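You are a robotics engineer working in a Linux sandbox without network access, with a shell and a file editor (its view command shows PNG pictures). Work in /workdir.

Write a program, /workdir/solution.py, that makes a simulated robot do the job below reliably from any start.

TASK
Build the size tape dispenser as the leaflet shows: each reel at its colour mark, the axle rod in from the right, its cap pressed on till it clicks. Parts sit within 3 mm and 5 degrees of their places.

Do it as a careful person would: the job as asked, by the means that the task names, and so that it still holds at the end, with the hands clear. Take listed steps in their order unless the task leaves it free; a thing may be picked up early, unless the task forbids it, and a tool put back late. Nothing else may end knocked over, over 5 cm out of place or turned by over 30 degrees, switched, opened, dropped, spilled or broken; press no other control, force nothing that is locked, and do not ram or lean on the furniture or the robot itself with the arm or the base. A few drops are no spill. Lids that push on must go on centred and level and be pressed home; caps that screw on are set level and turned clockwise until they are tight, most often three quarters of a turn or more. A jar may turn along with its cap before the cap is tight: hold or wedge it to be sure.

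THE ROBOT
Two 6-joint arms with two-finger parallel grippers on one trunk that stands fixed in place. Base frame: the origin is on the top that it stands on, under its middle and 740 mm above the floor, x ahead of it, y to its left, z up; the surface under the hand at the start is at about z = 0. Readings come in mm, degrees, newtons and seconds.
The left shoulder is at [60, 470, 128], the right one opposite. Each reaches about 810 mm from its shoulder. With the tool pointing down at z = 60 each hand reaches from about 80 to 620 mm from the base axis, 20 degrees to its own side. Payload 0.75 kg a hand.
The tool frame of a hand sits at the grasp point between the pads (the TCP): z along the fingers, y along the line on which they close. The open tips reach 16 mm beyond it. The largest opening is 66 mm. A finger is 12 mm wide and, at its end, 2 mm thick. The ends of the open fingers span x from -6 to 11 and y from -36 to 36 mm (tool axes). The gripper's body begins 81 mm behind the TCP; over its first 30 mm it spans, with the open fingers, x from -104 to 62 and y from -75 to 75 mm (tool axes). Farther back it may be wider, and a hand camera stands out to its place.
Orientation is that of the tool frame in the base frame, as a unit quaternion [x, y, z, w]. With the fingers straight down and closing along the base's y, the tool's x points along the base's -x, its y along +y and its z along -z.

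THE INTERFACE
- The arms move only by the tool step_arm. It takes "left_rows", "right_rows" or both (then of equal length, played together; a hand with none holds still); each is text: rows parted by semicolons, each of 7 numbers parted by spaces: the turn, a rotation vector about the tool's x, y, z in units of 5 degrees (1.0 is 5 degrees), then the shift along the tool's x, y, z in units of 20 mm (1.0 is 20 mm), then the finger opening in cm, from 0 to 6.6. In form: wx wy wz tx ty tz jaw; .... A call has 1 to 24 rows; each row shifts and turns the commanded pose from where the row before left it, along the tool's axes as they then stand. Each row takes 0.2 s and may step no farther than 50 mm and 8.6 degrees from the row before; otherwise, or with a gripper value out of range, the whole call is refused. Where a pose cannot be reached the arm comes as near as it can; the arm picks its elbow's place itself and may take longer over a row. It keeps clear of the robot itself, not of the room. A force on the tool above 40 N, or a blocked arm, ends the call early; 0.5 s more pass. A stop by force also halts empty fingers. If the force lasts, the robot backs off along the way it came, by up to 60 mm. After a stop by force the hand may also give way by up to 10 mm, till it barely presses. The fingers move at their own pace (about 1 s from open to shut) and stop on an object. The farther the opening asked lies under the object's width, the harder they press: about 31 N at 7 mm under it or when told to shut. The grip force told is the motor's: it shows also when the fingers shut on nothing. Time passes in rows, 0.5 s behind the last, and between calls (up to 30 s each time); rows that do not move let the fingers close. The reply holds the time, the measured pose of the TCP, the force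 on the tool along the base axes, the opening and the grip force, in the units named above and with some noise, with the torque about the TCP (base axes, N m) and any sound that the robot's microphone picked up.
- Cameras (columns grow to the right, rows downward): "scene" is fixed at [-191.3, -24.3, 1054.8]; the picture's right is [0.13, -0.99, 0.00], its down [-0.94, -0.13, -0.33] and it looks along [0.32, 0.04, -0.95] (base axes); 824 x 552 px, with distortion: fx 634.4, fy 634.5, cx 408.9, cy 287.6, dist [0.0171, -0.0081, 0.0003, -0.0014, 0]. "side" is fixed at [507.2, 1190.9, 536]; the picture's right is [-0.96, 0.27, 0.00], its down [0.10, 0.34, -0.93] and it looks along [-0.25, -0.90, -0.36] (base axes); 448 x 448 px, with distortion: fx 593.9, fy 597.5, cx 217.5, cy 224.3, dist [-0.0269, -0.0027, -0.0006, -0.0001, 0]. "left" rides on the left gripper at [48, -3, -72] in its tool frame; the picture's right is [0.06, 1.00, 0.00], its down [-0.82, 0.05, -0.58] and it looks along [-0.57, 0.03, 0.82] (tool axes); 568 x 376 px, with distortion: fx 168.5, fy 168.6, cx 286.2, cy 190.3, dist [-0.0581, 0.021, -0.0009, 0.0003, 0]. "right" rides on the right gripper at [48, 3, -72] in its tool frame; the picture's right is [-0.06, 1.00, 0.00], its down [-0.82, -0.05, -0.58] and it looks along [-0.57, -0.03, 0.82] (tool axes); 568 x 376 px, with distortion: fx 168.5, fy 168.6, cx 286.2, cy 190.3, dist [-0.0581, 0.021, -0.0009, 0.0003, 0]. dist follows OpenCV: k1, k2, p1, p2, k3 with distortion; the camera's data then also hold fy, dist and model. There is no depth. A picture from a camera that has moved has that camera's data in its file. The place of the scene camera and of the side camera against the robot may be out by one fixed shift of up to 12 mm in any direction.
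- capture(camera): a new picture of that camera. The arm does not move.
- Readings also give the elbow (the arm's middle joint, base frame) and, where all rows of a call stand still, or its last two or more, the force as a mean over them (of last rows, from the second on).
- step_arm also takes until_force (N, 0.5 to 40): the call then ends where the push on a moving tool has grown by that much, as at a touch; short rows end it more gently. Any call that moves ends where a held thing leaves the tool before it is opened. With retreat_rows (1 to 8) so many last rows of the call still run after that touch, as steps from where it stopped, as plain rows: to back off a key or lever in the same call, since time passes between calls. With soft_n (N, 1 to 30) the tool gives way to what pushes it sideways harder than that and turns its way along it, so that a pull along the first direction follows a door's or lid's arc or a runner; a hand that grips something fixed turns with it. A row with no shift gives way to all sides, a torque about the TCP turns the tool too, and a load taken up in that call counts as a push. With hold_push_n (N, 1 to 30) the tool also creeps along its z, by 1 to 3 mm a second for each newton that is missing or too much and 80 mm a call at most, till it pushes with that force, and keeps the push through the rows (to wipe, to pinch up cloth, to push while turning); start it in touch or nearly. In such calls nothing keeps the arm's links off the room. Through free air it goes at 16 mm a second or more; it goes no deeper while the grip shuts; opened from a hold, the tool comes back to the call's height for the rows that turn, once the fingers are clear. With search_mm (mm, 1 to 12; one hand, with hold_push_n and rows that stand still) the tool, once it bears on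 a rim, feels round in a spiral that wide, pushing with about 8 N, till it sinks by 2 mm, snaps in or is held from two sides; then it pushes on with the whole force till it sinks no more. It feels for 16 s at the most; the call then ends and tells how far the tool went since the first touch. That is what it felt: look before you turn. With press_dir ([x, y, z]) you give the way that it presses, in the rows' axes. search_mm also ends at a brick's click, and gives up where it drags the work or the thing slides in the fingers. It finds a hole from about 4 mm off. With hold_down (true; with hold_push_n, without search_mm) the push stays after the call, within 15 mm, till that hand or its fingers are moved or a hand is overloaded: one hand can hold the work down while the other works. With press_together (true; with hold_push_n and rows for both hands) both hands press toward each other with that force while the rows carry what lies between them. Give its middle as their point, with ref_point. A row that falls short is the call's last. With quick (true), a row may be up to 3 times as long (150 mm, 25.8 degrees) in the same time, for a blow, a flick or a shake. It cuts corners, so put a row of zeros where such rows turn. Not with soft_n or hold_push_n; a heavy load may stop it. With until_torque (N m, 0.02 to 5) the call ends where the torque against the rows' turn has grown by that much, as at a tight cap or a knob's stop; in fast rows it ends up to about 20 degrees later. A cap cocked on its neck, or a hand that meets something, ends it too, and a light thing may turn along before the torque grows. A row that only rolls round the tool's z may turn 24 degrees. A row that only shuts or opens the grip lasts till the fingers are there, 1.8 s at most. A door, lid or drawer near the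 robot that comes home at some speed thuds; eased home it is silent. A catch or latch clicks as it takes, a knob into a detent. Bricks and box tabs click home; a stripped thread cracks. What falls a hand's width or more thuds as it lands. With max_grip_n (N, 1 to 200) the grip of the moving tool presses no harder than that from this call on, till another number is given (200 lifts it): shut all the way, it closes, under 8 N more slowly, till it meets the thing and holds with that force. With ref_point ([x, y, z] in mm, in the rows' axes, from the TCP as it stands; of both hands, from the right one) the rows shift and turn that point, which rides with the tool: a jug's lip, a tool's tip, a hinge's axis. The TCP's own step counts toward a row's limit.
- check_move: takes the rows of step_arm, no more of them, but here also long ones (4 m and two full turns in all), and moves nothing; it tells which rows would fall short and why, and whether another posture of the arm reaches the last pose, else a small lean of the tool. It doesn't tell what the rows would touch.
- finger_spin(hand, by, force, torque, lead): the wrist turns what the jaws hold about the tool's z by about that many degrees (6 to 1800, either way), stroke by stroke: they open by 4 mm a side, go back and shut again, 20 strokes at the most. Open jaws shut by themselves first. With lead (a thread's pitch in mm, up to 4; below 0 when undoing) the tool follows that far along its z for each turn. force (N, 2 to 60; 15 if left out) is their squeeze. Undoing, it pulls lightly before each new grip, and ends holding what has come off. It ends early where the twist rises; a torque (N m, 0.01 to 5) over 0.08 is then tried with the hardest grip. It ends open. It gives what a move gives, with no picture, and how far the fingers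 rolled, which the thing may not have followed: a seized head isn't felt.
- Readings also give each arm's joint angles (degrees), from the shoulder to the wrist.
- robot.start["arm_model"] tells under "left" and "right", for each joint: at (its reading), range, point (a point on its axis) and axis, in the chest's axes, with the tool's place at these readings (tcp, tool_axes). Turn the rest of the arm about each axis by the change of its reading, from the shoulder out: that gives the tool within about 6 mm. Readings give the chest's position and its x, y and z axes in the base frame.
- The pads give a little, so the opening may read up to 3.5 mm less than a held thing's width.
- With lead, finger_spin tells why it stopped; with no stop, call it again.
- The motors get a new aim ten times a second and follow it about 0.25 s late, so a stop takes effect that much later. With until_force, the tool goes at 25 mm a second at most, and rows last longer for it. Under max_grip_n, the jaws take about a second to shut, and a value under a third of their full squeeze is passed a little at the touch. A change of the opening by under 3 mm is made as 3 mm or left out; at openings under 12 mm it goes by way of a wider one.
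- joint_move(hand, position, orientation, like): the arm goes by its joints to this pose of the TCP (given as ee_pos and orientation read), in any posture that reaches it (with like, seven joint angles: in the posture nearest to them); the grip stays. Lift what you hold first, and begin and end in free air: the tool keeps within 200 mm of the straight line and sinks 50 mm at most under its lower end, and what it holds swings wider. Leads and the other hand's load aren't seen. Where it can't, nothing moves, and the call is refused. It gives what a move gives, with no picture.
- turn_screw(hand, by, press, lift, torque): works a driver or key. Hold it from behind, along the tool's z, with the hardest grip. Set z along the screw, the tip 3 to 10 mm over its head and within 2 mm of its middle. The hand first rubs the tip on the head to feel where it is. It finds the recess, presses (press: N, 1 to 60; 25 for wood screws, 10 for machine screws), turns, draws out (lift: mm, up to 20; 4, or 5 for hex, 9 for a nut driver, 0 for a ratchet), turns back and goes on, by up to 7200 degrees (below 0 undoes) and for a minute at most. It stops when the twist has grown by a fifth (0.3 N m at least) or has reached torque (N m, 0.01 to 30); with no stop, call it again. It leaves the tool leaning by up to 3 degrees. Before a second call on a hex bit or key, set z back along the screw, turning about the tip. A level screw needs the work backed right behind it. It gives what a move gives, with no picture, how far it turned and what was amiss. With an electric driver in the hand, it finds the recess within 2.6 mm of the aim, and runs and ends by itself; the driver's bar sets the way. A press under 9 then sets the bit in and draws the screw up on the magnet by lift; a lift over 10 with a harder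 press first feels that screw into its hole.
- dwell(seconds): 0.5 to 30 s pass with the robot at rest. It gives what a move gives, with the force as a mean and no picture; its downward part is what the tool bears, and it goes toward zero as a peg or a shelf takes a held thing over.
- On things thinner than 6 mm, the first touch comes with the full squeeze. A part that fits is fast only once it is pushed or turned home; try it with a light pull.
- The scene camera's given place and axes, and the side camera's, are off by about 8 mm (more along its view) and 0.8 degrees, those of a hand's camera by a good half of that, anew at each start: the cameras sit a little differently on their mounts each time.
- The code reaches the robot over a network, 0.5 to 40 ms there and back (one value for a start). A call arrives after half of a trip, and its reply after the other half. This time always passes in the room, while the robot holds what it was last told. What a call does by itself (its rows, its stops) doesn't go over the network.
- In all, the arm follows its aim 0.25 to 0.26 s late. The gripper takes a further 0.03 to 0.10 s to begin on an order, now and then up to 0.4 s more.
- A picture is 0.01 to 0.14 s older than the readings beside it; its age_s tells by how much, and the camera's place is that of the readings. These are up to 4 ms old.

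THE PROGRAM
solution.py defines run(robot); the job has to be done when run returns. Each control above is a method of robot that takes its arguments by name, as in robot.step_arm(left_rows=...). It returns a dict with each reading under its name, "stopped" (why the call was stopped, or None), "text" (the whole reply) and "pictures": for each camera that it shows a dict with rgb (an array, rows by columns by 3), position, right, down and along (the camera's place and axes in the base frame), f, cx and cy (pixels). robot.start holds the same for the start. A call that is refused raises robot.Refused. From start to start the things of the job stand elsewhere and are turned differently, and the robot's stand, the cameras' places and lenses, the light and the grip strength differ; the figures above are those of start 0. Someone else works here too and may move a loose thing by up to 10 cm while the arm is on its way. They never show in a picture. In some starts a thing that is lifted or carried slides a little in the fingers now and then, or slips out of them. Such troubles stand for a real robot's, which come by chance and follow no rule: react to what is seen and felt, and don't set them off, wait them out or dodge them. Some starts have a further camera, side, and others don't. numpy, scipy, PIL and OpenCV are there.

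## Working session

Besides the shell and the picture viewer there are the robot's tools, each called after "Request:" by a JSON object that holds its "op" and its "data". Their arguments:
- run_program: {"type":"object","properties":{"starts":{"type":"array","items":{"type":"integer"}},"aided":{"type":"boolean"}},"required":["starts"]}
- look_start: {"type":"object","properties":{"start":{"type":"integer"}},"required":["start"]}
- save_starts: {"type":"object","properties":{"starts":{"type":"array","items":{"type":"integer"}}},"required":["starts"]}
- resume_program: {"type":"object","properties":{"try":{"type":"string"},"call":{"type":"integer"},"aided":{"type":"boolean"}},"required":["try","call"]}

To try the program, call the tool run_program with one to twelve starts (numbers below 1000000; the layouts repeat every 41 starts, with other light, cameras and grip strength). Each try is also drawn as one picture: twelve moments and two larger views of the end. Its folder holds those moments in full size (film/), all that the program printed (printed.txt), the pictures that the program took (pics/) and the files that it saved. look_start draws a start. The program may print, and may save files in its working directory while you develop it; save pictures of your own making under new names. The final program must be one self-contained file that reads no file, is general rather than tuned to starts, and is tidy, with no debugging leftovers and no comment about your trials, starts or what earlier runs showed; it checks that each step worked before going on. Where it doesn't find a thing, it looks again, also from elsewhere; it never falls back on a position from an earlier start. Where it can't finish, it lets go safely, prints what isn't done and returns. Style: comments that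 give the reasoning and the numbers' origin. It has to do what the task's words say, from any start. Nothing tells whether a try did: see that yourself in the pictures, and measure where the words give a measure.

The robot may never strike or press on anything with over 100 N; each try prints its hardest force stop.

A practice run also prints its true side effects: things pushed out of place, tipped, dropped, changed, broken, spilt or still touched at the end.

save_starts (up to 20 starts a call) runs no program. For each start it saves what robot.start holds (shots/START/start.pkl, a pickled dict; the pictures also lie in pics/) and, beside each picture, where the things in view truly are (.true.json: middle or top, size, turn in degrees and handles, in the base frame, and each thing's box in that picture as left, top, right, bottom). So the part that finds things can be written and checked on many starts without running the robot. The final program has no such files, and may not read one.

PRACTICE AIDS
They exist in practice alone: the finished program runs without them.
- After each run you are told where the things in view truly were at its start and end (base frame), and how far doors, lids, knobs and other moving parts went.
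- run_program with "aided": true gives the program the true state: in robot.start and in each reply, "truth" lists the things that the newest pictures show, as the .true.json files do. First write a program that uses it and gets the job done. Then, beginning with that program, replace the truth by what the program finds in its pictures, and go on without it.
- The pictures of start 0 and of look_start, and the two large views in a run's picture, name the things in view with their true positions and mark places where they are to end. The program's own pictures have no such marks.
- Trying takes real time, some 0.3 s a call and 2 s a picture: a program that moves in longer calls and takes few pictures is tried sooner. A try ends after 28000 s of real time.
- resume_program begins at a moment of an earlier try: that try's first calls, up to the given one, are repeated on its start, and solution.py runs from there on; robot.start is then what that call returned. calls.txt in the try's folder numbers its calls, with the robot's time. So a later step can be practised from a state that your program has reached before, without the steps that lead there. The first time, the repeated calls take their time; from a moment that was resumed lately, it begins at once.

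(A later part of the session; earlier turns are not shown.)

```bash
cd /workdir; cat src/30_shapes.py src/40_hand.py src/50_arm.py
```

```text
# ---------------------------------------------------------------------------
# The parts, as measured in close pictures. In each part's own axes y runs along
# the dispenser (to the left), x away from the colour marks and z up.
# ---------------------------------------------------------------------------

COLOURS = ('red', 'yellow', 'green', 'blue')
SLOTS = (-84, -42, 0, 42, 84)           # y of the base's slots, and of the holder's
BAYS = (63, 21, -21, -63)               # y of the colour marks and their reels
RESTS = (-115, -77, -39)                # y of the rod and the rollers on the board
AXLE_X, AXLE_Z = 4.0, 50.4              # the line of the dividers' holes, in the base's axes
FACE = 87.0                             # y of the outer dividers' outer faces, either way
NOTCHES, NOTCH_Z = (41, -33), 77.2      # where the rollers lie
KNOB, TIP = -42.0, 146.0                # y of the face of the rod's knob, and of its tip
KNOB_END = KNOB - 17.9


def spans(start, cuts, half_width, end):
    """What is left between start and end when a gap is cut about each of cuts."""
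    return np.r_[start, np.add.outer(cuts, [-half_width, half_width]).ravel(), end].reshape(-1, 2)


def make_base(colours):
    """Five slots between two rims, and for each reel a colour mark and a pair of ribs."""
    floor, deck, rim, chamfer = 10.5, 20.9, 22.0, 0.2
    x0, x1, whole = AXLE_X - 51.3, AXLE_X + 51.3, (-110, 110)
    s = Shape().box((-64, 64), whole, (0, floor - 0.1), 'walnut')
    s.box((-64, x0 - chamfer), whole, (floor, rim), 'walnut').box((x1 + chamfer, 64), whole, (floor, rim), 'walnut')
    s.box((x0 - chamfer, x0), whole, (floor, deck), 'walnut', None)
    s.box((x1, x1 + chamfer), whole, (floor, deck), 'walnut', None)
    for y0, y1 in spans(-110, SLOTS, 3.3, 110):
        s.box((x0, x1), (y0, y1), (floor, deck - chamfer), 'walnut', None)
        s.box((x0, x1), (y0 + chamfer * (y0 > -110), y1 - chamfer * (y1 < 110)), (deck - chamfer, deck), 'walnut', None)
    for y in whole:
        s.line((x0, y, deck), (x1, y, deck))
    for y in SLOTS:
        s.box((x0, x1), (y - 3.3, y + 3.3), (floor - 0.1, deck - chamfer), 'groove')
    for colour, y in zip(colours, BAYS):
        s.box((-62.6, -49.3), (y - 16.5, y + 16.5), (rim, rim + 0.02), colour, 2.0)
        for x in (AXLE_X - 20.65, AXLE_X + 20.65):
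            s.box((x - 3.25, x + 3.25), (y - 14.9, y + 14.9), (deck, 27), 'walnut')
    return s


def make_divider():
    """About the middle of its countersunk hole; two notches in its top."""
    faces, notch_floor, top, chamfer = (-3, 3), 22.9, 35.0, 2.1
    s = Shape().box((-50, 50), faces, (-40, notch_floor), 'ply', 2.0)
    for x0, x1 in spans(-50, (-37, 37), 4.35, 50):
        s.box((x0, x1), faces, (notch_floor, top - chamfer), 'ply', None)
        s.box((x0 + chamfer, x1 - chamfer), faces, (top - chamfer, top), 'ply', None)
        for y in faces:
            s.line((x0 + chamfer, y, top), (x1 - chamfer, y, top), 2.0)
            for x in (x0, x1):
                s.line((x, y, notch_floor), (x, y, top - chamfer), 2.0)
        for x in (x0, x1):
            s.line((x, -3, top - chamfer), (x, 3, top - chamfer), 1.5)
    return s.round(6.15, (-3.02, 3.02), 'hole')


def make_holder():
    """A plate with two slotted rails, in which the dividers stand at first."""
    s = Shape().box((-55, 55), (-110, 110), (0, 5), 'rack')
    for ys in spans(-105, SLOTS, 3.3, 105):
        for x in (-30, 30):
            s.box((x - 6.15, x + 6.15), ys, (5, 18.3), 'rack')
    return s


def make_board():
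    """With two notched rests for the rollers and the rod."""
    s = Shape().box((-114.8, 114.8), (-139.6, 139.6), (0, 8), 'board', 4.0)
    for ys in spans(-133.6, RESTS, 5, -21):
        for x in (-60, 60):
            s.box((x - 4.8, x + 4.8), ys, (8, 26), 'board')
    return s


def make_reel(colour):
    s = Shape().round(28, (-12, -10.05), colour).round(28, (10.05, 12), colour)
    return s.round(26.7, (-10.05, 10.05), 'tape').round(10.8, (-12.02, 12.02), 'hole')


def make_cap():
    """Its opening faces -y; its closed end is chamfered."""
    s = Shape().round(10.95, (-10, 8), 'orange', spacing=1.2).round(9, (8, 10), 'orange', spacing=None)
    return s.round(9, (10, 10.02), 'orange', spacing=1.2)


def make_rod():
    """About the point where it is gripped, just clear of the rest that it lies on.
    The knob's chamfers shine, so it looks a millimetre shorter at either end than it is."""
    s = Shape().round(11.8, (KNOB_END + 1.2, KNOB - 1), 'knob', spacing=1.5)
    return s.round(3.9, (KNOB - 1, TIP - 11), 'steel').round(2.5, (TIP - 11, TIP), 'steel')


def make_roller():
    s = Shape().round(7.8, (-99.9, -90.3), 'brass').round(7.8, (90.3, 99.9), 'brass')
    return s.round(3.9, (-90.3, 90.3), 'brass')


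BASE, DIVIDER, HOLDER, BOARD = make_base(COLOURS), make_divider(), make_holder(), make_board()
CAP, ROD, ROLLER = make_cap(), make_rod(), make_roller()
REELS = {colour: make_reel(colour) for colour in COLOURS}
# The room that the leaflet (A3) and its stand take up, about the middle of its lower edge,
# with 8 mm more for the doubt in its place.
LEAFLET = Shape().box((-8, 170), (-218, 218), (-8, 305), 'table', None)
LYING = turn('x', 90)       # a reel or the cap with its axis upright


def read_marks(pictures):
    """The colours of the marks from left to right, from pictures placed in the base's axes."""
    # Beside the lettering, at both ends of each mark.
    points = np.array([[(x, y + side, 22) for x in (-59, -56, -53) for side in (-14, 14)] for y in BAYS], float)
    votes = 0
    for pic in pictures:
        uv = pic.project(points)
        tints = pic.sample(uv, pic.tints())
        votes = votes + np.array([(likeness(tints, colour) * pic.shows(uv)).sum(1) for colour in COLOURS])
    return [COLOURS[i] for i in linear_sum_assignment(-votes.T)[1]]


def find_leaflet(pic):
    """The pose of the leaflet, which leans back by 27 degrees, by the pattern of its eight drawings."""
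    y, z = (v.ravel() for v in np.meshgrid(np.arange(-225, 226, 10.0), np.arange(-15, 240, 15.0)))
    dark = 0.3 * ((np.abs(y) > 210) | (z < 0))
    for y0, z0, half_height, depth in ((148, 200, 18, 1), (48, 195, 25, 0.4), (-52, 197, 25, 0.4), (-152, 197, 22, 0.3),
                                       (130, 50, 35, 0.3), (48, 65, 25, 0.4), (-52, 72, 24, 0.9), (-152, 72, 29, 1)):
        dark[np.hypot((y - y0) / 46, (z - z0) / half_height) < 1] = depth
    sheet, light = np.c_[0 * y, y, z], cv2.GaussianBlur(pic.tints()[..., 0], (0, 0), 2.0)
    places = np.stack(np.meshgrid(np.arange(380, 581, 5), np.arange(-180, 201, 5), [0]), -1).reshape(-1, 1, 3)
    found = []
    for yaw in (-5, 0, 5):
        lean = turn('z', yaw) @ turn('y', 27)
        uv = pic.project(places + apply(lean, sheet))
        shown = pic.shows(uv)
        a, b = (shown * (v - (shown * v).sum(1, keepdims=True) / (shown.sum(1, keepdims=True) + 1e-6))
                for v in (-pic.sample(uv, light), dark))
        score = (unit(a) * unit(b)).sum(1) * shown.mean(1) ** 0.25
        found.append((score.max(), shift(*places[score.argmax(), 0]) @ lean))
    return max(found, key=lambda entry: entry[0])[1]


# ---------------------------------------------------------------------------
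# The hand. Its camera sits up to 10 mm from its stated place, so it is placed
# anew by the outlines of the fingers, which it always sees.
# ---------------------------------------------------------------------------

OPEN = 66.0
# The cameras' mean poses in their tools' axes, as steps.
MOUNTS = dict(left=(46.9, -2.9, -71.8, -28.06, -26.45, 83.62), right=(46.9, 2.9, -71.8, -26.86, -28.55, 90.21))
# Straight pieces of a finger's outline, measured in pictures (tool axes, y from its pad):
# the two ends, how many samples, the way to the bright side, the least opening that shows it.
FINGER_OUTLINE = (((6.17, 0.06, 16.3), (-1.6, -0.02, 15.52), 5, (0, -1, 0), 0),
                  ((-1.9, 0.16, 14.45), (-23.04, 5.87, -44.8), 24, (0, -1, 0), 0),
                  ((8.39, 1.68, 16.3), (15.81, 17.96, -20.98), 16, (1, 0, 0.3), 0),
                  ((9.41, 6.34, -40.69), (7.38, 5.55, -30.58), 6, (-1, 0, 0), 50),
                  ((15.57, 7.81, -55.54), (7.58, 7.71, -55.56), 8, (0, 0, 1), 35),
                  ((10.14, 6.47, -43.25), (14.81, 7.08, -48.26), 8, (-1, 0, -1), 35))
# A finger's cross-sections from tip to root: z, least and greatest x, inner and outer y.
FINGER = np.array([(16, -3, 9, 0, 2), (8, -5, 10, 0, 5.5), (0, -7.5, 12, 0, 9), (-10, -11, 14, 1, 13.5),
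                   (-21, -15, 16, 2, 18), (-35, -20, 20, 4, 24), (-50, -25, 24, 6, 40), (-66, -25, 24, 6, 42)])
# The rest of the hand as boxes: rail, camera, bracket and motor.
HAND_BOXES = (((-26, 26), (-75, 75), (-111, -81)), ((30, 62), (-16, 16), (-100, -70)),
              ((-104, -26), (-26, 26), (-135, -86)), ((-32, 32), (-38, 38), (-200, -111)))
HAND_BODY = np.concatenate([Shape().box(*bounds, 'black', 18.0).points for bounds in HAND_BOXES])


def hand_shape(gap):
    s = Shape()
    for (z1, *thin), (z0, *thick) in zip(FINGER, FINGER[1:]):
        x0, x1, y0, y1 = np.mean([thin, thick], 0)
        s.box((x0, x1), (gap / 2 + y0, gap / 2 + y1), (z0, z1), 'black', None)
        s.box((x0, x1), (-gap / 2 - y1, -gap / 2 - y0), (z0, z1), 'black', None)
    for bounds in HAND_BOXES:
        s.box(*bounds, 'black', None)
    return s


def hand_points(gap):
    """Points all over the hand, for judging its clearance."""
    fingers = [(x, side * (gap / 2 + y), z) for z, x0, x1, y0, y1 in FINGER
               for x in (x0, (x0 + x1) / 2, x1) for y in (y0, y1) for side in (-1, 1)]
    return np.r_[fingers, HAND_BODY]


def finger_samples(gap):
    """Points on both fingers' outlines, the outline's direction there and the way to the bright side."""
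    samples = [(np.multiply((p + (0, gap / 2, 0), unit(np.subtract(b, a)), bright), (1, side, 1)))
               for side in (-1, 1) for a, b, n, bright, least in FINGER_OUTLINE if gap >= least
               for p in np.linspace(a, b, n)]
    return np.array(samples).transpose(1, 0, 2)


def find_mount(pictures, usual):
    """The camera's pose in the tool's axes, from pictures that show the empty fingers."""
    def outline(pic, mount):
        points, tangents, bright = finger_samples(pic.gap)
        uv, ahead, aside = (pic.pixels(apply(inv(mount), p))
                            for p in (points, points + 0.1 * tangents, points + 0.1 * bright))
        across = unit(ahead - uv)[:, ::-1] * [-1, 1]
        return points, uv, across * np.sign(((aside - uv) * across).sum(1))[:, None]

    def mount_at(x):
        return shift(*x[:3]) @ usual @ step_pose(np.r_[0, 0, 0, x[3:]])

    # First every whole millimetre within 12 mm, for the darkest fingers on the brightest ground.
    shifts = np.stack(np.meshgrid(*[np.arange(-12, 12.1)] * 3), -1).reshape(-1, 3)
    score = 0
    for pic in pictures[:3]:
        points, _, across = outline(pic, usual)
        uv = pic.pixels(apply(inv(usual), points[::2] - shifts[:, None]))
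        light = np.log(cv2.GaussianBlur(pic.features[..., 0], (0, 0), 1.5) + 8)
        step = pic.sample(uv + 3 * across[::2], light) - pic.sample(uv - 3 * across[::2], light)
        score = score + np.clip(step, -1, 0.7).sum(1)
    x = np.r_[shifts[score.argmax()], 0, 0, 0]
    stiffness = np.array([5, 5, 5, 0.3, 0.3, 0.3]) ** -2
    for reach in (5, 4, 3, 2, 1.5, 1.5):
        H, pull = np.diag(stiffness), -stiffness * x
        for pic in pictures:
            _, uv, across = outline(pic, mount_at(x))
            offset, weight = nearest_edges(pic, uv, across, np.tile([50.0, 0, 0], (len(uv), 1)), reach)
            weight = weight / (1 + (offset / max(reach / 3, 0.4)) ** 2) ** 2 * 4 / len(pictures)
            J = np.array([((outline(pic, mount_at(x + 0.01 * e))[1] - uv) * across).sum(1) * 100 for e in np.eye(6)])
            H, pull = H + (J * weight) @ J.T, pull + (J * weight) @ offset
        x = x + np.linalg.solve(H, pull)
    return mount_at(x)


def finger_mask(pic, mount):
    """The pixels that the fingers cover: all below these two lines and outward of them."""
    mask = np.zeros((pic.height, pic.width), np.uint8)
    for side in (-1, 1):
        for corners, drop in (([(17.4, 21, -27.5), (8, 0.5, 16.8), (-2.3, 0, 15.8), (-25.6, 6.5, -52.5), (-18, 8, -70)], 60),
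                              ([(23, 60, -41), (23, 6, -41), (-18, 8, -70)], 0)):
            line = np.concatenate([np.linspace(a, b, 8) for a, b in zip(corners, corners[1:])])
            uv = pic.pixels(apply(inv(mount), (line + (0, pic.gap / 2, 0)) * (1, side, 1)))
            far = pic.width / 2 + 500 * side
            uv = np.r_[[[far, uv[0, 1] + drop]], uv, [[uv[-1, 0], 600], [far, 600]]]
            cv2.fillPoly(mask, [np.round(uv).astype(np.int32)], 1)
    return cv2.dilate(mask, np.ones((7, 7), np.uint8)) > 0


# ---------------------------------------------------------------------------
# One arm. Its readings are off by a fixed angle in each joint and a fixed shift,
# which calibrate() finds; all poses given to it or taken from it are true ones.
# ---------------------------------------------------------------------------

class Trouble(Exception):
    """A step did not go as planned."""


# N m per radian, from presses on the table.
STIFFNESS = np.array([80, 280, 250, 50, 45, 15.0])


class Arm:
    def __init__(self, robot, side):
        self.robot, self.side = robot, side
        self.sign = 1 if side == 'left' else -1
        self.shoulder = np.array([60.0, 470.0 * self.sign, 128.0])
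        self.errors, self.drag = np.zeros(9), np.ones(6)
        self.mount = step_pose(MOUNTS[side])
        self.heard, self.least_gap = [], 0.0
        self.read(robot.start)
        self.aim, self.bent, self.jaw = self.q.copy(), np.zeros(6), OPEN
        # Out of the other arm's way and out of the scene camera's view.
        self.rest = shift(290, 490 * self.sign, 210) @ DOWN

    def read(self, reply):
        """Takes the joint angles from a reply, refined by the TCP's pose, which has more digits."""
        def get(name):
            return np.array(reply[self.side + '_' + name], float)

        # The third of the seven angles is no joint; the left arm counts its turns the other way.
        q = get('joint angles')[[0, 1, 3, 4, 5, 6]] * [-self.sign, 1, 1, -self.sign, 1, -self.sign]
        T = forward(self.shoulder, q)
        tilt = Rotation.from_quat(get('orientation')) * Rotation.from_matrix(T[:3, :3]).inv()
        off = np.r_[get('ee_pos') - T[:3, 3], np.degrees(tilt.as_rotvec())]
        J, trust = jacobian(self.shoulder, q), np.array([1, 1, 1, 2, 2, 2.0])
        self.q = q + np.linalg.solve((J.T * trust) @ J + 4 * np.eye(6), (J.T * trust) @ off)
        self.gap, self.force = float(get('finger_gap')), get('ft_force')
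        self.reply = reply
        if reply.get('heard'):
            self.heard.append(str(reply['heard']))

    def pose_at(self, q, errors=None):
        errors = self.errors if errors is None else errors
        return forward(self.shoulder + errors[6:], q + errors[:6])

    @property
    def T(self):
        return self.pose_at(self.q)

    def joints_for(self, T, near=None):
        return backward(self.shoulder + self.errors[6:], T, near) - self.errors[:6]

    def room(self, T):
        """How easily the arm takes this pose, roughly in degrees to spare; below 0 it cannot.

        An elbow under 32 degrees is nearly straight and cannot be placed finely, and a
        wrist bent by under 12 degrees has to whirl its forearm about for small turns.
        """
        q = self.joints_for(T)
        return min((q - JOINT_LOW).min() - 6, (JOINT_HIGH - q).min() - 6, q[2] - 32, q[4] - 12)

    def friction(self):
        """How far each joint rests short of its aim, in degrees, as slow sweeps show it.
        At the shoulder and the elbow it grows with the arm's overhang."""
        overhang = np.clip(self.q[1], -10, 50) + 10
        return self.drag * [0.25, 0.26 + 0.012 * overhang, 0.32 + 0.003 * overhang, 0.08, 0.08, 0.2]

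    def rows(self, aims):
        """The rows that take the commanded pose through these joint angles."""
        poses = [forward(self.shoulder, q) for q in [self.aim] + list(aims)]
        steps = [pose_step(inv(A) @ B) for A, B in zip(poses, poses[1:])]
        return ';'.join(' '.join('%.5f' % v for v in np.r_[s[3:] / 5, s[:3] / 20, self.jaw / 10]) for s in steps)

    def send(self, aims, **options):
        for i in range(0, len(aims), 24):
            part = aims[i:i + 24]
            self.read(self.robot.step_arm(**{self.side + '_rows': self.rows(part)}, **options))
            self.aim = part[-1]
            if self.reply['stopped']:
                self.aim, self.bent = self.q.copy(), np.zeros(6)
                raise Trouble('the %s arm was stopped: %s' % (self.side, self.reply['stopped']))
            if self.gap < self.least_gap:
                raise Trouble('the %s hand has lost its load' % self.side)

    def bend(self, force, point):
        """How far to aim each joint past its angle for a point (tool axes) to push with this force.
        Aiming the tool straight into what it touches would make it slide off sideways."""
        J = jacobian(self.shoulder, self.q)
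        lever = self.T[:3, :3] @ np.asarray(point, float)
        torques = np.degrees((J[:3].T + np.cross(np.radians(J[3:].T), lever)) @ force) / 1000
        return np.degrees(torques / STIFFNESS)

    def aims(self, path, bend):
        """The aims for a path of joint angles: each lies past its angle by the friction, in the
        way that the joint moves, and by a bend that grows or fades along the path."""
        friction, before = self.friction(), self.q + self.bent
        lead, aims = np.clip(self.aim - before, -friction, friction), []
        for q in path + np.linspace(self.bent, bend, len(path) + 1)[1:]:
            lead, before = np.clip(lead + 5 * (q - before), -friction, friction), q
            aims.append(q + lead)
        self.bent = bend
        return aims

    def follow(self, path, touching=False, **options):
        friction, start = self.friction(), self.q
        first, aims = np.clip(self.aim - self.bent - start, -friction, friction), self.aims(path, np.zeros(6))
        self.send(self.thinned(aims), **options)
        if not touching:
            lead = aims[-1] - path[-1]
            # The robot does not tell its aim, so in free air it is reckoned anew from where the
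            # joints came to rest. One that turned about and fell short has more friction than thought.
            turned = (first * lead < -0.8 * friction ** 2) & (np.abs(path[-1] - start) > 1)
            short = np.clip((path[-1] - self.q) / (2 * lead + 1e-9), -0.6, 0.6)
            self.drag[:3] = np.clip(self.drag * (1 + 0.2 * short * turned), 0.6, 2.0)[:3]
            self.aim = self.q + lead

    def thinned(self, aims):
        """The same way with more steps wherever one is longer than a row may be."""
        result = []
        for a, b in zip([self.aim] + aims, aims):
            step = pose_step(inv(forward(self.shoulder, a)) @ forward(self.shoulder, b))
            n = int(max(norm(step[:3]) / 42, norm(step[3:]) / 7.6)) + 1
            result += list(np.linspace(a, b, n + 1)[1:])
        return result

    def line(self, T, pace=30.0, about=(0, 0, 0), **options):
        """Straight to T, at pace mm a row at most; the point about (tool axes) goes straight."""
        start, end, path = self.T @ shift(*about), T @ shift(*about), [self.q]
        step = pose_step(inv(start) @ end)
        n = int(max(norm(step[:3]), 4.3 * norm(step[3:])) / pace) + 1
        for i in range(n):
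            P = between(start, end, (i + 1) / n) @ inv(shift(*about))
            path.append(self.joints_for(P, path[-1]))
            if norm((self.pose_at(path[-1]) - P)[:3, 3]) > 1 or path[-1][2] < 18:
                raise Trouble('the %s arm cannot reach %s' % (self.side, P[:3, 3].round()))
        self.follow(path[1:], **options)

    def pressing(self, T, force, point, rows):
        """The aims for going to T, a short way off, while a push builds up."""
        return self.aims(np.linspace(self.q, self.joints_for(T, self.q), rows + 1)[1:], self.bend(force, point))

    def press(self, T, force, point):
        self.send(self.pressing(T, force, point, 3))

    def miss(self, T, points, way):
        """How far the points (tool axes) lie from where T puts them; along way it counts less."""
        off = apply(self.T, points) - apply(T, points)
        return norm(off - 0.6 * np.outer(off @ way, way), axis=1).max()

    def settle(self, T, tolerance=0.8, points=((0, 0, 0),), way=UP, tries=8):
        """Corrects till the miss is within tolerance. Each move scatters by nearly a
        millimetre, so the tolerance is eased a little with every try."""
        for attempt in range(tries):
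            if self.miss(T, points, way) < tolerance * (1 + 0.1 * attempt) \
                    and norm(pose_step(inv(self.T) @ T)[3:]) < 1.2:
                break
            self.line(T)
        return self.miss(T, points, way)

    def way(self, start, T, floor, points=((0, 0, 0),)):
        """Joint angles from start to the pose T, lifted where one of the points (tool axes)
        would sag below floor: on such a way the hand tilts, and a long load dips."""
        def lowest(P):
            return apply(P, points)[:, 2].min()

        end = self.joints_for(T)
        poses = [self.pose_at(q) for q in np.linspace(start, end, 13)]
        steps = np.array([pose_step(inv(A) @ B) for A, B in zip(poses, poses[1:])])
        n = int(12 * max(norm(steps[:, :3], axis=1).max() / 36, norm(steps[:, 3:], axis=1).max() / 7)) + 2
        floor, path = min(floor, lowest(T), lowest(poses[0])), []
        for share in np.linspace(0, 1, n + 1)[1:]:
            q = start + (end - start) * (share - 0.06 * np.sin(2 * np.pi * share))
            P = self.pose_at(q)
            path.append(self.joints_for(shift(z=floor - lowest(P)) @ P, q) if lowest(P) < floor else q)
        return path

    def swing(self, T, floor):
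        self.follow(self.way(self.q, T, floor))

    def raised(self, T, height):
        """T lifted to height, and drawn toward the shoulder if it is out of reach there."""
        return self.within_reach(shift(z=max(height - T[2, 3], 0)) @ T)

    def within_reach(self, T):
        for _ in range(60):
            if self.joints_for(T)[2] > 26:
                break
            T = shift(*4 * unit((self.shoulder - T[:3, 3])[:2])) @ T
        return T

    def grip(self, jaw):
        self.jaw, self.least_gap = float(np.clip(jaw, 0, OPEN)), 0.0
        self.send([self.aim])

    def picture(self):
        self.read(self.robot.dwell(seconds=0.5))
        pic = Picture(self.robot.capture(camera=self.side)['pictures'][self.side])
        pic.q, pic.gap = self.q, self.gap
        return self.place(pic)

    def place(self, pic):
        """Puts a picture of this hand's camera where the arm was when it was taken."""
        pic.tool = self.pose_at(pic.q)
        pic.pivot, pic.T = pic.tool.copy(), pic.tool @ self.mount
        pic.blind = finger_mask(pic, self.mount)
        return pic

    def view_of(self, point, facing, distance):
        """The pose that shows point from distance, in the part of the picture clear of the fingers."""
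        sight = self.mount[:3, 3] + distance * unit([-0.25, 0, 0.97])
        return self.within_reach(pose(np.asarray(point) - facing[:3, :3] @ sight, facing[:3, :3]))
```

```bash
cd /workdir; cat src/60_setup.py src/70_bench.py
```

```text
# ---------------------------------------------------------------------------
# Calibration: both hands look at the base from several sides.
# ---------------------------------------------------------------------------

# For the left hand: turn about the upright, pitch, sideways lean, distance and opening.
CALIBRATION_VIEWS = ((0, 0, -10, 210, OPEN), (0, 15, -25, 150, 40), (30, -20, 0, 160, OPEN),
                     (-45, 0, 0, 140, 52), (-90, -30, 0, 150, OPEN), (-120, 10, 0, 150, 40),
                     (-80, 20, 0, 140, OPEN), (0, -15, -20, 140, OPEN))


def solve_errors(arms, views, base):
    """The arms' errors and the base's pose that explain the views best, and the worst miss in mm."""
    usual = np.tile([1.5, 0.6, 0.6, 3.0, 1.2, 2.0, 3.0, 3.0, 3.0], 2)

    def misses(x):
        return [pose_step(inv(level_pose(*x[18:]) @ camera @ inv(arm.mount))
                          @ arm.pose_at(q, x[9 * arms.index(arm):][:9])) for arm, q, camera, _ in views]

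    def residuals(x):
        return np.concatenate([trust @ miss for (_, _, _, trust), miss in zip(views, misses(x))] + [x[:18] / usual])

    x = np.r_[arms[0].errors, arms[1].errors, base[0, 3], base[1, 3], yaw_of(base)]
    x = least_squares(residuals, x, loss='soft_l1', f_scale=2.0).x
    arms[0].errors, arms[1].errors = x[:9], x[9:18]
    return level_pose(*x[18:]), norm(np.array(misses(x))[:, :3], axis=1).max()


def calibrate(arms, base):
    """Finds the cameras' mounts and the arms' errors. Gives the base's pose and its marks' colours."""
    views, marks, failures = [], [], 0
    for arm in arms:
        pictures = []
        for yaw, pitch, lean, distance, jaw in CALIBRATION_VIEWS:
            facing = turn('x', lean * arm.sign) @ turn('z', yaw * arm.sign) @ turn('y', pitch) @ DOWN
            T = arm.view_of(apply(base, (0, 20 * arm.sign, 20)), facing, distance)
            arm.jaw = jaw
            # 112 mm clears the dividers in their holder even while the arm is still uncertain.
            arm.swing(arm.raised(T, 112 if abs(T[1, 3] - base[1, 3]) > 75 else 85), 112)
            pic = arm.picture()
            pictures.append(pic)
            if len(pictures) in (1, 3, len(CALIBRATION_VIEWS)):
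                for old in pictures:
                    old.blind[:] = False
                arm.mount = find_mount(pictures, step_pose(MOUNTS[arm.side]))
                arm.place(pic)
            known = sum(view[0] is arm for view in views)
            doubt = np.array([6, 6, 6, 3, 3, 3.0]) / (1 + min(known, 2))
            body = Body(BASE, base)
            if known == 0:
                for _, seen in spot(pic, BASE, base, 21, 130, range(-20, 21, 4), 3.0, 1):
                    pic.move(base @ inv(seen))
            pic.sigma = doubt
            search(pic, [body])
            fit([pic], [body], (4, 3, 2, 1.5))
            trace('calib', pic, [body])
            if body.seen > 150 and body.match > 0.55:
                noise = pic.covariance + np.diag([0.3, 0.3, 0.3, 0.12, 0.12, 0.12]) ** 2
                views.append((arm, pic.q, inv(base) @ pic.T, np.linalg.cholesky(inv(noise)).T))
                marks.append(pic)
                pic.move(inv(base))
                base, worst = solve_errors(arms, views, base)
                failures += 2 * (worst > 4)
            else:
                failures += 1
            if failures > 2:
                raise Trouble('the views of the base do not agree, as if it had been moved')
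        arm.swing(arm.rest, 150)
        note('calibrated', arm.side, len(views), worst, arm.errors, arm.mount[:3, 3], base[:2, 3], yaw_of(base))
    return base, read_marks(marks)


# ---------------------------------------------------------------------------
# The bench: where the parts are, how to see them and how to move among them
# ---------------------------------------------------------------------------

class Part:
    """A thing on the bench. It lies loose, or rides on another part or in a hand."""

    def __init__(self, name, shape, T=np.eye(4), on=None, width=0.0):
        self.name, self.shape, self.on, self.local, self.width = name, shape, on, T, width
        self.lost, self.missed_at = False, []
        self.place, self.seated = None, False       # its pose in the base's axes, and whether it is seen there

    @property
    def T(self):
        return self.local if self.on is None else self.on.T @ self.local

    @property
    def flat(self):
        """Whether its y is upright: a reel or the cap on end, a divider on its face."""
        return abs(self.T[2, 1]) > 0.7

    def put(self, T, on=None):
        self.on, self.local, self.lost = on, T if on is None else inv(on.T) @ T, False

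    def lose(self):
        self.put(self.T)
        self.lost = True
        self.missed_at.append(self.T[:2, 3])


# How far a pose may be off before a look (mm and degrees, along and about its own axes).
ON_TABLE = (3, 3, 1.5, 0.5, 0.5, 2)
LOOSE = (4, 4, 4, 7, 0, 7)
IN_HAND = (0.4, 3, 3, 5, 0, 1)
IN_BAY = (0.5, 1, 0.5, 0.5, 0, 0.5)
IN_NOTCHES = (0.4, 3, 0.4, 0.2, 0, 0.2)
PLAY = {DIVIDER: (0.7, 0.3, 0.3, 1.5, 0.2, 0.3), ROD: IN_NOTCHES, ROLLER: IN_NOTCHES}
# The mast's foot and pole, and an arm's pedestal.
MAST = Shape().round(48, (0, 700), 'black', spacing=None)
PEDESTAL = Shape().round(112, (0, 25), 'black', spacing=None).round(75, (0, 170), 'black', spacing=None)
OVERHEAD = 102          # clears the dividers in the base (85 mm), with room for the arm's sag
# The middles of the patches in which the hands' cameras search the table.
PATCHES = [(x, y) for x in (130, 340, 550) for y in (-330, -110, 110, 330)]


def best_of(options):
    """Of (cost, ...) entries the cheapest."""
    return min(options, key=lambda option: option[0])


class Bench:
    def __init__(self, robot):
        self.robot = robot
        self.left, self.right = self.arms = [Arm(robot, 'left'), Arm(robot, 'right')]
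        # Nothing has been seen yet; these places only say on which side the search begins.
        self.base = Part('base', BASE, shift(300, 0))
        self.holder, self.board = Part('holder', HOLDER, shift(300, 290)), Part('board', BOARD, shift(320, -300))
        self.reels = {c: Part(c + ' reel', REELS[c], self.board.T @ LYING, width=55) for c in COLOURS}
        self.cap = Part('cap', CAP, self.board.T @ LYING, width=22)
        self.dividers = [Part('divider', DIVIDER, shift(0, y, 45), self.holder, 6) for y in SLOTS]
        self.rod = Part('rod', ROD, shift(-43, RESTS[0], 26) @ turn('z', -90), self.board, 8)
        self.rollers = [Part('roller', ROLLER, shift(0, y, 26) @ turn('z', -90), self.board, 8) for y in RESTS[:0:-1]]
        self.parts = [self.base, self.holder, self.board, *self.dividers, *self.reels.values(),
                      self.rod, self.cap, *self.rollers]
        for part in self.parts:
            part.lost = part.on is None
        self.leaflet = Part('leaflet', LEAFLET)
        self.fixtures = [self.leaflet, Part('mast', MAST, LYING)]
        self.fixtures += [Part('pedestal', PEDESTAL, shift(*arm.shoulder[:2]) @ LYING) for arm in self.arms]
        self.scene_error, self.colours = np.eye(4), None

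    def load(self, arm):
        return next((part for part in self.parts if part.on is arm), None)

    def other(self, arm):
        return self.arms[arm is self.left]

    def obstacles(self, but=()):
        return [part for part in self.parts + self.fixtures if not part.lost and part not in but]

    def resting(self, part, T):
        """T moved up or down till the part rests on the table or, if only with its edge, on the board."""
        points = apply(T, part.shape.points)
        on_board = BOARD.distance(apply(inv(self.board.T), points * [1, 1, 0] + [0, 0, 4]), 10) < 1
        return shift(z=(8 * on_board - points[:, 2]).max()) @ T

    # ----- finding -----

    def scene(self):
        pic = Picture(self.robot.capture(camera='scene')['pictures']['scene'])
        pic.move(self.scene_error)
        return pic

    def outlines(self, part, x, y):
        """What to look for about (x, y): shape, pose, the height of most of it and its turns."""
        T = level_pose(x, y, yaw_of(part.T))
        if part is self.board:
            return [(BOARD, T, 8, range(-24, 25, 3))]
        if part in (self.base, self.holder):
            riders, whole = [other for other in self.parts if other.on is part], Shape()
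            whole.join(part.shape, np.zeros(3))
            for rider in riders:
                whole.join(rider.shape, rider.local[:3, 3])
            return [(whole, T, 45 if riders else 21, range(-44, 45, 4))]
        if part.shape in (ROD, ROLLER):
            lies = [(T, range(0, 360 if part is self.rod else 180, 3))]
        elif part.shape is DIVIDER:
            lies = [(T @ LYING, range(0, 360, 6))]
        else:
            # One that has gone missing may have rolled over.
            lies = [(T @ LYING, (0,))] * bool(part.flat or part.missed_at)
            lies += [(T, range(0, 180, 15))] * bool(part.missed_at or not part.flat)
        lies = [(self.resting(part, P), yaws) for P, yaws in lies]
        return [(part.shape, P, 1.5 * P[2, 3], yaws) for P, yaws in lies]

    def behind_leaflet(self, eye, point):
        T = inv(self.leaflet.T)
        return LEAFLET.cast(apply(T, eye), unit(point - eye)[None] @ T[:3, :3].T)[0][0] < norm(point - eye)

    def spot(self, pic, part, about, radius, cell):
        """Looks for a part: its colours suggest places, and its edges decide among them. Not to be
        taken for it: the leaflet's drawings, its twin, and what lies beyond the table's back edge."""
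        twins = [other.T[:2, 3] for other in self.obstacles([part]) if other.shape is part.shape]
        hints = [] if part.lost else [(0.2, part.T)]
        for shape, T, level, yaws in self.outlines(part, *about):
            hints += [(score, self.resting(part, P) if part.width else P)
                      for score, P in spot(pic, shape, T, level, radius, yaws, cell, 5)
                      if P[0, 3] < 660 and not self.behind_leaflet(pic.T[:3, 3], P[:3, 3])
                      and all(norm(P[:2, 3] - twin) > 12 for twin in twins)]
        found = []
        for score, P in hints:
            missing, bodies = self.trial(pic, part, P, True)
            P = bodies[part].T
            # A place that a closer look has ruled out before counts less.
            merit = score + 1 - missing - 0.1 * sum(norm(P[:2, 3] - old) < 20 for old in part.missed_at)
            found.append((-merit, P if part.width else flattened(P)))
            note('  hint', part.name, round(score, 2), round(1 - missing, 2), P[:3, 3].round(), round(yaw_of(P)), abs(P[2, 1]) > 0.7)
        merit, P = best_of(found + [(-0.85, None)])
        note('spot', part.name, -merit, None if P is None else (P[:3, 3].round(), round(yaw_of(P)), abs(P[2, 1]) > 0.7))
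        if P is not None:
            part.put(P)
        return P is not None

    def seek(self, part, scene):
        """Looks for a lost part in the scene picture, then with the hands' cameras, patch by patch."""
        last, cell = part.T[:2, 3], 2.5 if part.width else 3.5
        if self.spot(scene, part, last, 260, cell) or self.spot(scene, part, (320, 0), 540, cell):
            return
        for x, y in sorted(PATCHES, key=lambda patch: norm(patch - last)):
            arm, point = self.arms[y < 0], np.array([x, y, 10.0])
            views = [arm.view_of(point, turn('z', yaw) @ turn('y', pitch) @ DOWN, 270)
                     for pitch in (0, -25) for yaw in (0, 45, -45, 90, -90)]
            cost, T = best_of([(self.effort(arm, [T], OPEN, load=self.load(arm)), T) for T in views
                               if not self.behind_leaflet((T @ arm.mount)[:3, 3], point)] + [(np.inf, None)])
            if cost < np.inf:
                self.use(arm)
                self.travel(arm, T)
                if self.spot(arm.picture(), part, (x, y), 170, cell):
                    return

    def survey(self):
        """Parks the arms and finds what is lost. The first time, the arms are calibrated at the base."""
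        if self.colours is None:
            for arm in self.arms:
                arm.jaw = OPEN
                arm.line(arm.raised(arm.T, 150))
                arm.swing(arm.rest, 150)
            self.base.lost, scene = True, self.scene()
            self.leaflet.put(find_leaflet(scene))
            self.seek(self.base, scene)
            if self.base.lost:
                raise Trouble('the base is nowhere to be seen')
            base, self.colours = calibrate(self.arms, self.base.T)
            note('marks', self.colours)
            if self.colours != list(COLOURS):
                self.base.shape = make_base(self.colours)
            # The hands now know the base's place better than the scene camera, whose own is corrected by it.
            if self.spot(self.scene(), self.base, base[:2, 3], 30, 3):
                self.scene_error = shift(*(base - self.base.T)[:2, 3])
                self.leaflet.put(self.scene_error @ self.leaflet.T)
            self.base.put(base)
        for arm in self.arms:
            self.park(arm)
        scene = self.scene()
        for part in self.parts:
            if part.lost:
                self.seek(part, scene)

    # ----- measuring -----

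    def measure(self, pic, doubts, far=False):
        """Fits the parts named in doubts, with what sits in them; the others only hide things.
        With far, the first of them may lie too far off for the fit and is searched for first."""
        bodies = {}
        for part in self.parts:
            rides = part.on in doubts
            if part in doubts or rides or not part.lost and norm(part.T[:2, 3] - pic.T[:2, 3]) < 260:
                sigma = doubts.get(part, PLAY.get(part.shape, IN_BAY) if rides else (0,) * 6)
                bodies[part] = Body(part.shape, part.T, sigma, bodies.get(part.on), part in doubts or rides)
        if far:
            main = bodies[next(iter(doubts))]
            search(pic, [main] + [body for body in bodies.values() if body is not main])
        fit([pic], list(bodies.values()), (7, 5, 3, 2, 1.5))
        trace('+'.join(part.name for part in doubts), pic, list(bodies.values()))
        return bodies

    def accept(self, pic, part, body, doubt):
        """Takes a part's fitted pose if the picture bears it out. After a poor fit it is sought
        more widely: it may have slid in the fingers, or sit askew."""
        if body.match < 0.55:
            other = self.measure(pic, {part: np.multiply(doubt, 2.5)}, far=True)[part]
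            if other.match > max(0.6, body.match + 0.15) and other.seen > 0.6 * body.seen:
                note('wider', part.name, pose_step(inv(body.T) @ other.T))
                body = other
        note('fit', part.name, round(body.match, 2), pose_step(inv(part.T) @ body.T))
        if body.match > 0.4:
            part.put(body.T, part.on)
        return body.match > 0.4

    def trial(self, pic, part, T, far, also=()):
        """Fits a part and what sits in it from the pose T on, and also other parts if named.
        Gives the share of its edges in view that are not found, and the fit."""
        doubt = np.multiply(LOOSE, 1.5) if part.width else np.multiply(ON_TABLE, 2.5 if far else 1)
        kept, part.local, also = part.local, T, dict(also)
        bodies = self.measure(pic, {part: doubt, **also}, far)
        part.local = kept
        own = [body for other, body in bodies.items() if part in (other, other.on) and other not in also]
        return 1 - sum(b.match * b.seen for b in own) / (sum(b.seen for b in own) + 10), bodies

    def see(self, arm, carrier, part=None, doubt=None):
        """A close look at the base, the holder or the board. Tells whether the part, which sits
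        in it or is held over it, could be measured as well."""
        pic, T, also = arm.picture(), flattened(carrier.T), [(part, doubt)] if part else []
        # A true fit finds about three edges in four. One that is a whole bay off still finds
        # up to three in five, so a fit as poor as that has to beat those to either side.
        missing, bodies = self.trial(pic, carrier, T, False, also)
        if missing > 0.38:
            missing, bodies = best_of([(missing, bodies), self.trial(pic, carrier, T, True, also)])
        if missing > 0.52 or missing > 0.38 and any(
                self.trial(pic, carrier, T @ shift(y=y), True, also)[0] < missing for y in (-42, 42)):
            carrier.lost = True
            raise Trouble('the %s is not where it was' % carrier.name)
        carrier.put(bodies[carrier].T)
        return part is not None and self.accept(pic, part, bodies[part], doubt)

    def look_at(self, pic, part, doubt):
        return self.accept(pic, part, self.measure(pic, {part: doubt})[part], doubt)

    def sight(self, arm, part):
        """A close look at a loose part, which may have been moved by up to 100 mm."""
        pic, doubt = arm.picture(), LOOSE
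        if self.spot(pic, part, part.T[:2, 3], 125, 2):
            bodies = self.measure(pic, {part: doubt, self.board: ON_TABLE})
            board = bodies[self.board]
            if board.match > 0.55 and board.match * board.seen > 60:
                self.board.put(flattened(board.T))
            if self.accept(pic, part, bodies[part], doubt):
                return
        part.lose()
        raise Trouble('the %s is not where it was' % part.name)

    # ----- moving -----

    def gaps(self, arm, T, gap, ignore=(), load=None):
        """The room (mm) that a hand at T has to spare from the table and from each obstacle.
        The fingers' ends may come within 2.5 mm; the rest, whose place is less sure, within 7."""
        points = hand_points(gap)
        margins = np.where(points[:, 2] > -25, 2.5, 7.0)
        if load is not None:
            points = np.r_[points, apply(load.local, load.shape.points[::5])]
            margins = np.r_[margins, np.zeros(len(points) - len(margins))]
        points = apply(T, points)
        return np.array([(points[:, 2] - margins).min()] + [
            (part.shape.distance(apply(inv(part.T), points), 30) - margins).min()
            for part in self.obstacles(ignore) if part.on is not arm])

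    def strain(self, arm, T):
        """0 for a pose that the arm takes easily, more near its limits, infinite beyond them."""
        room = min(arm.room(T), arm.room(shift(z=30) @ T) + 6)
        return np.inf if room < 0 else max(1 - room / 20, 0) ** 2

    def effort(self, arm, poses, gap, ignore=(), load=None):
        """The cost of taking these poses one after another: strain, twist of the wrist and crowding."""
        cost = sum(self.strain(arm, T) for T in poses)
        if cost == np.inf:
            return cost
        q = np.array([arm.joints_for(T) for T in poses])
        gaps = np.concatenate([self.gaps(arm, T, gap, ignore, load) for T in poses])
        if np.abs(np.diff(q, axis=0)).max(initial=0) > 80 or gaps.min() < 0:
            return np.inf
        return cost + 0.15 * norm(q[0, [3, 5]] / 120) ** 2 + (np.maximum(1 - gaps / 16, 0) ** 2).sum()

    def travel(self, arm, T):
        """To T over the top of everything: up, across and down. A short way is taken straight."""
        step = pose_step(inv(arm.T) @ T)
        if norm(step[:3]) < 25 and norm(step[3:]) < 12:
            return arm.line(T)
        points, load = hand_points(arm.gap), self.load(arm)
        if load is not None:
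            points = np.r_[points, apply(load.local, load.shape.points[::5])]
        height = OVERHEAD - min((points @ P[2, :3]).min() for P in (arm.T, T))
        if arm.T[2, 3] < height - 8:
            arm.line(arm.raised(arm.T, height))
        above = arm.raised(T, height)
        # The leaflet and the mast are too tall to pass over; the way may have to lead between them.
        halfway, ways = pose(axes=between(arm.T, above, 0.5)[:3, :3]), []
        vias = [shift(x, y * arm.sign, height + 30) @ facing
                for facing in (halfway, DOWN) for x, y in ((290, 290), (220, 200), (330, 420))]
        for stops in [[]] + [[via] for via in vias if arm.room(via) > 0]:
            path = [arm.q]
            for stop in stops + [above]:
                path += arm.way(path[-1], stop, OVERHEAD, points)
            spare = [self.gaps(arm, arm.pose_at(q), arm.gap, load=load).min() for q in path]
            ways.append((-min(spare), path[1:]))
            if min(spare) > min(spare[0] - 2, spare[-1] - 2, 3):
                break
        if len(ways) > 1: note('detour', [round(-w[0]) for w in ways])  #dev
        arm.follow(best_of(ways)[1])
        if T[2, 3] < height:
            arm.line(T)

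    def park(self, arm):
        if norm((arm.T - arm.rest)[:3, 3]) > 30:
            self.travel(arm, arm.rest)

    def use(self, arm):
        """Gets the other arm out of this one's way."""
        self.park(self.other(arm))

    def approach(self, arm, T):
        """Up to a pose where the hand should meet nothing; 14 N is more than the joints' friction shows."""
        arm.line(between(arm.T, T, min(1, 6 / max(norm((T - arm.T)[:3, 3]), 1))))
        arm.line(T, 12, until_force=14)

    def lift(self, arm, height, pace=10):
        arm.line(arm.within_reach(shift(z=height) @ arm.T), pace)

    # ----- picking up and setting down -----

    def take(self, arm, part, T):
        """Brings the open fingers down to T, closes them and checks that they hold the part."""
        self.approach(arm, shift(z=3) @ T)
        arm.settle(T, 0.9)
        arm.grip(0)
        note('took', part.name, arm.gap)
        if not part.width - 5 < arm.gap < part.width + 3:
            arm.grip(max(arm.gap, part.width) + 14)
            raise Trouble('the %s was not between the fingers' % part.name)
        # The pads have centred the part and squared it. A round part's x is now counted
        # along the closing line, so that its z points toward the hand.
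        local, k = inv(arm.T) @ part.T, 1
        if part.shape is not DIVIDER:
            across = np.cross(local[:3, 1], (0, 1, 0))
            local, k = spun(local, across * -np.sign(across[2] + 1e-9)), 0
        squaring = step_pose(np.r_[0, 0, 0, np.degrees(np.cross(local[:3, k], (0, np.sign(local[1, k]), 0)))])
        part.on, part.local = arm, pose(local[:3, 3] * [1, 0, 1], (squaring @ local)[:3, :3])
        arm.least_gap, part.missed_at = part.width / 2, []

    def choose(self, arm, part, grasps, at=None):
        """Of the grasps (cost, tool pose in the part's axes) the best, with its whole cost."""
        if at is None:
            # Where the arm reads high, the part and the table under it both seem to lie low.
            at = max(part.T, self.resting(part, part.T), key=lambda T: T[2, 3])
        best = np.inf, None
        for cost, G in grasps:
            if cost < best[0]:
                best = best_of([best, (cost + self.effort(arm, [at @ G], min(part.width + 22, OPEN), [part]), G)])
        return best

    def fetch(self, arm, part, grasps):
        """Looks at a loose part from above the best grasp, picks it up and measures how it is held."""
        self.use(arm)
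        G = None
        for _ in range(5):
            if G is None or self.choose(arm, part, [(0, G)])[1] is None:
                G = self.choose(arm, part, grasps)[1]
            if G is None:
                raise Trouble('there is no room to grasp the %s' % part.name)
            arm.jaw, before = OPEN, part.T @ G
            self.travel(arm, arm.within_reach(shift(z=50) @ before))
            self.sight(arm, part)
            # The look may have given the part's own axes another turn; the grasp stays as it was in the room.
            G = best_of((norm(pose_step(inv(before) @ part.T @ G) * [1, 1, 1, 50, 50, 50]), G) for _, G in grasps)[1]
            if norm((part.T @ G - before)[:3, 3]) < 15 and self.choose(arm, part, [(0, G)])[1] is not None:
                break
        else:
            raise Trouble('the %s does not stay in view' % part.name)
        arm.jaw = min(part.width + 22, OPEN)
        arm.line(arm.within_reach(shift(z=42) @ part.T @ G))
        self.take(arm, part, part.T @ G)
        self.lift(arm, 35)
        self.look_at(arm.picture(), part, IN_HAND)

    def lower(self, arm, part, P):
        """Lowers the held part till it rests at P, then takes the push off it."""
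        T = P @ inv(part.local)
        self.approach(arm, shift(z=7) @ T)
        arm.settle(shift(z=4) @ T, 1.0, [part.local[:3, 3]])
        arm.line(shift(z=-2) @ T, 3, touching=True)
        note('lowered', pose_step(inv(P) @ part.T), arm.force)
        arm.line(arm.T, touching=True)

    def set_down(self, arm, part, near, facings, then=lambda P: 0.0):
        """Sets the held part on the bare table, turned like one of facings, and opens the fingers.
        then(P) is the cost of what is to be done with it there."""
        # The grid keeps between the mast and the leaflet and inside the arms' pedestals.
        grid = np.array([(x, y, 10.0) for x in range(110, 421, 25) for y in range(-450, 451, 25)])
        for other in self.obstacles([part]):
            grid = grid[other.shape.distance(apply(inv(other.T), grid), 60) > 48]
        places = []
        for x, y, _ in sorted(grid, key=lambda p: norm(p[:2] - near)):
            for P in (self.resting(part, shift(x, y) @ facing) for facing in facings):
                # The 4 mm keep a grasp that was possible on the table from being ruled out by the table.
                cost = self.effort(arm, [shift(z=4) @ P @ inv(part.local)], OPEN, load=part)
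                cost += then(P) if cost < np.inf else 0
                if cost < np.inf:
                    places.append((cost + norm(np.subtract((x, y), near)) / 400, P))
            if len(places) > 24:
                break
        if not places:
            raise Trouble('there is no free place for the %s' % part.name)
        P = best_of(places)[1]
        self.use(arm)
        self.travel(arm, arm.within_reach(shift(z=30) @ P @ inv(part.local)))
        self.look_at(arm.picture(), part, IN_HAND)
        self.lower(arm, part, P)
        arm.grip(part.width + 22)
        part.put(pose(np.r_[part.T[:2, 3], P[2, 3]], P[:3, :3]))
```

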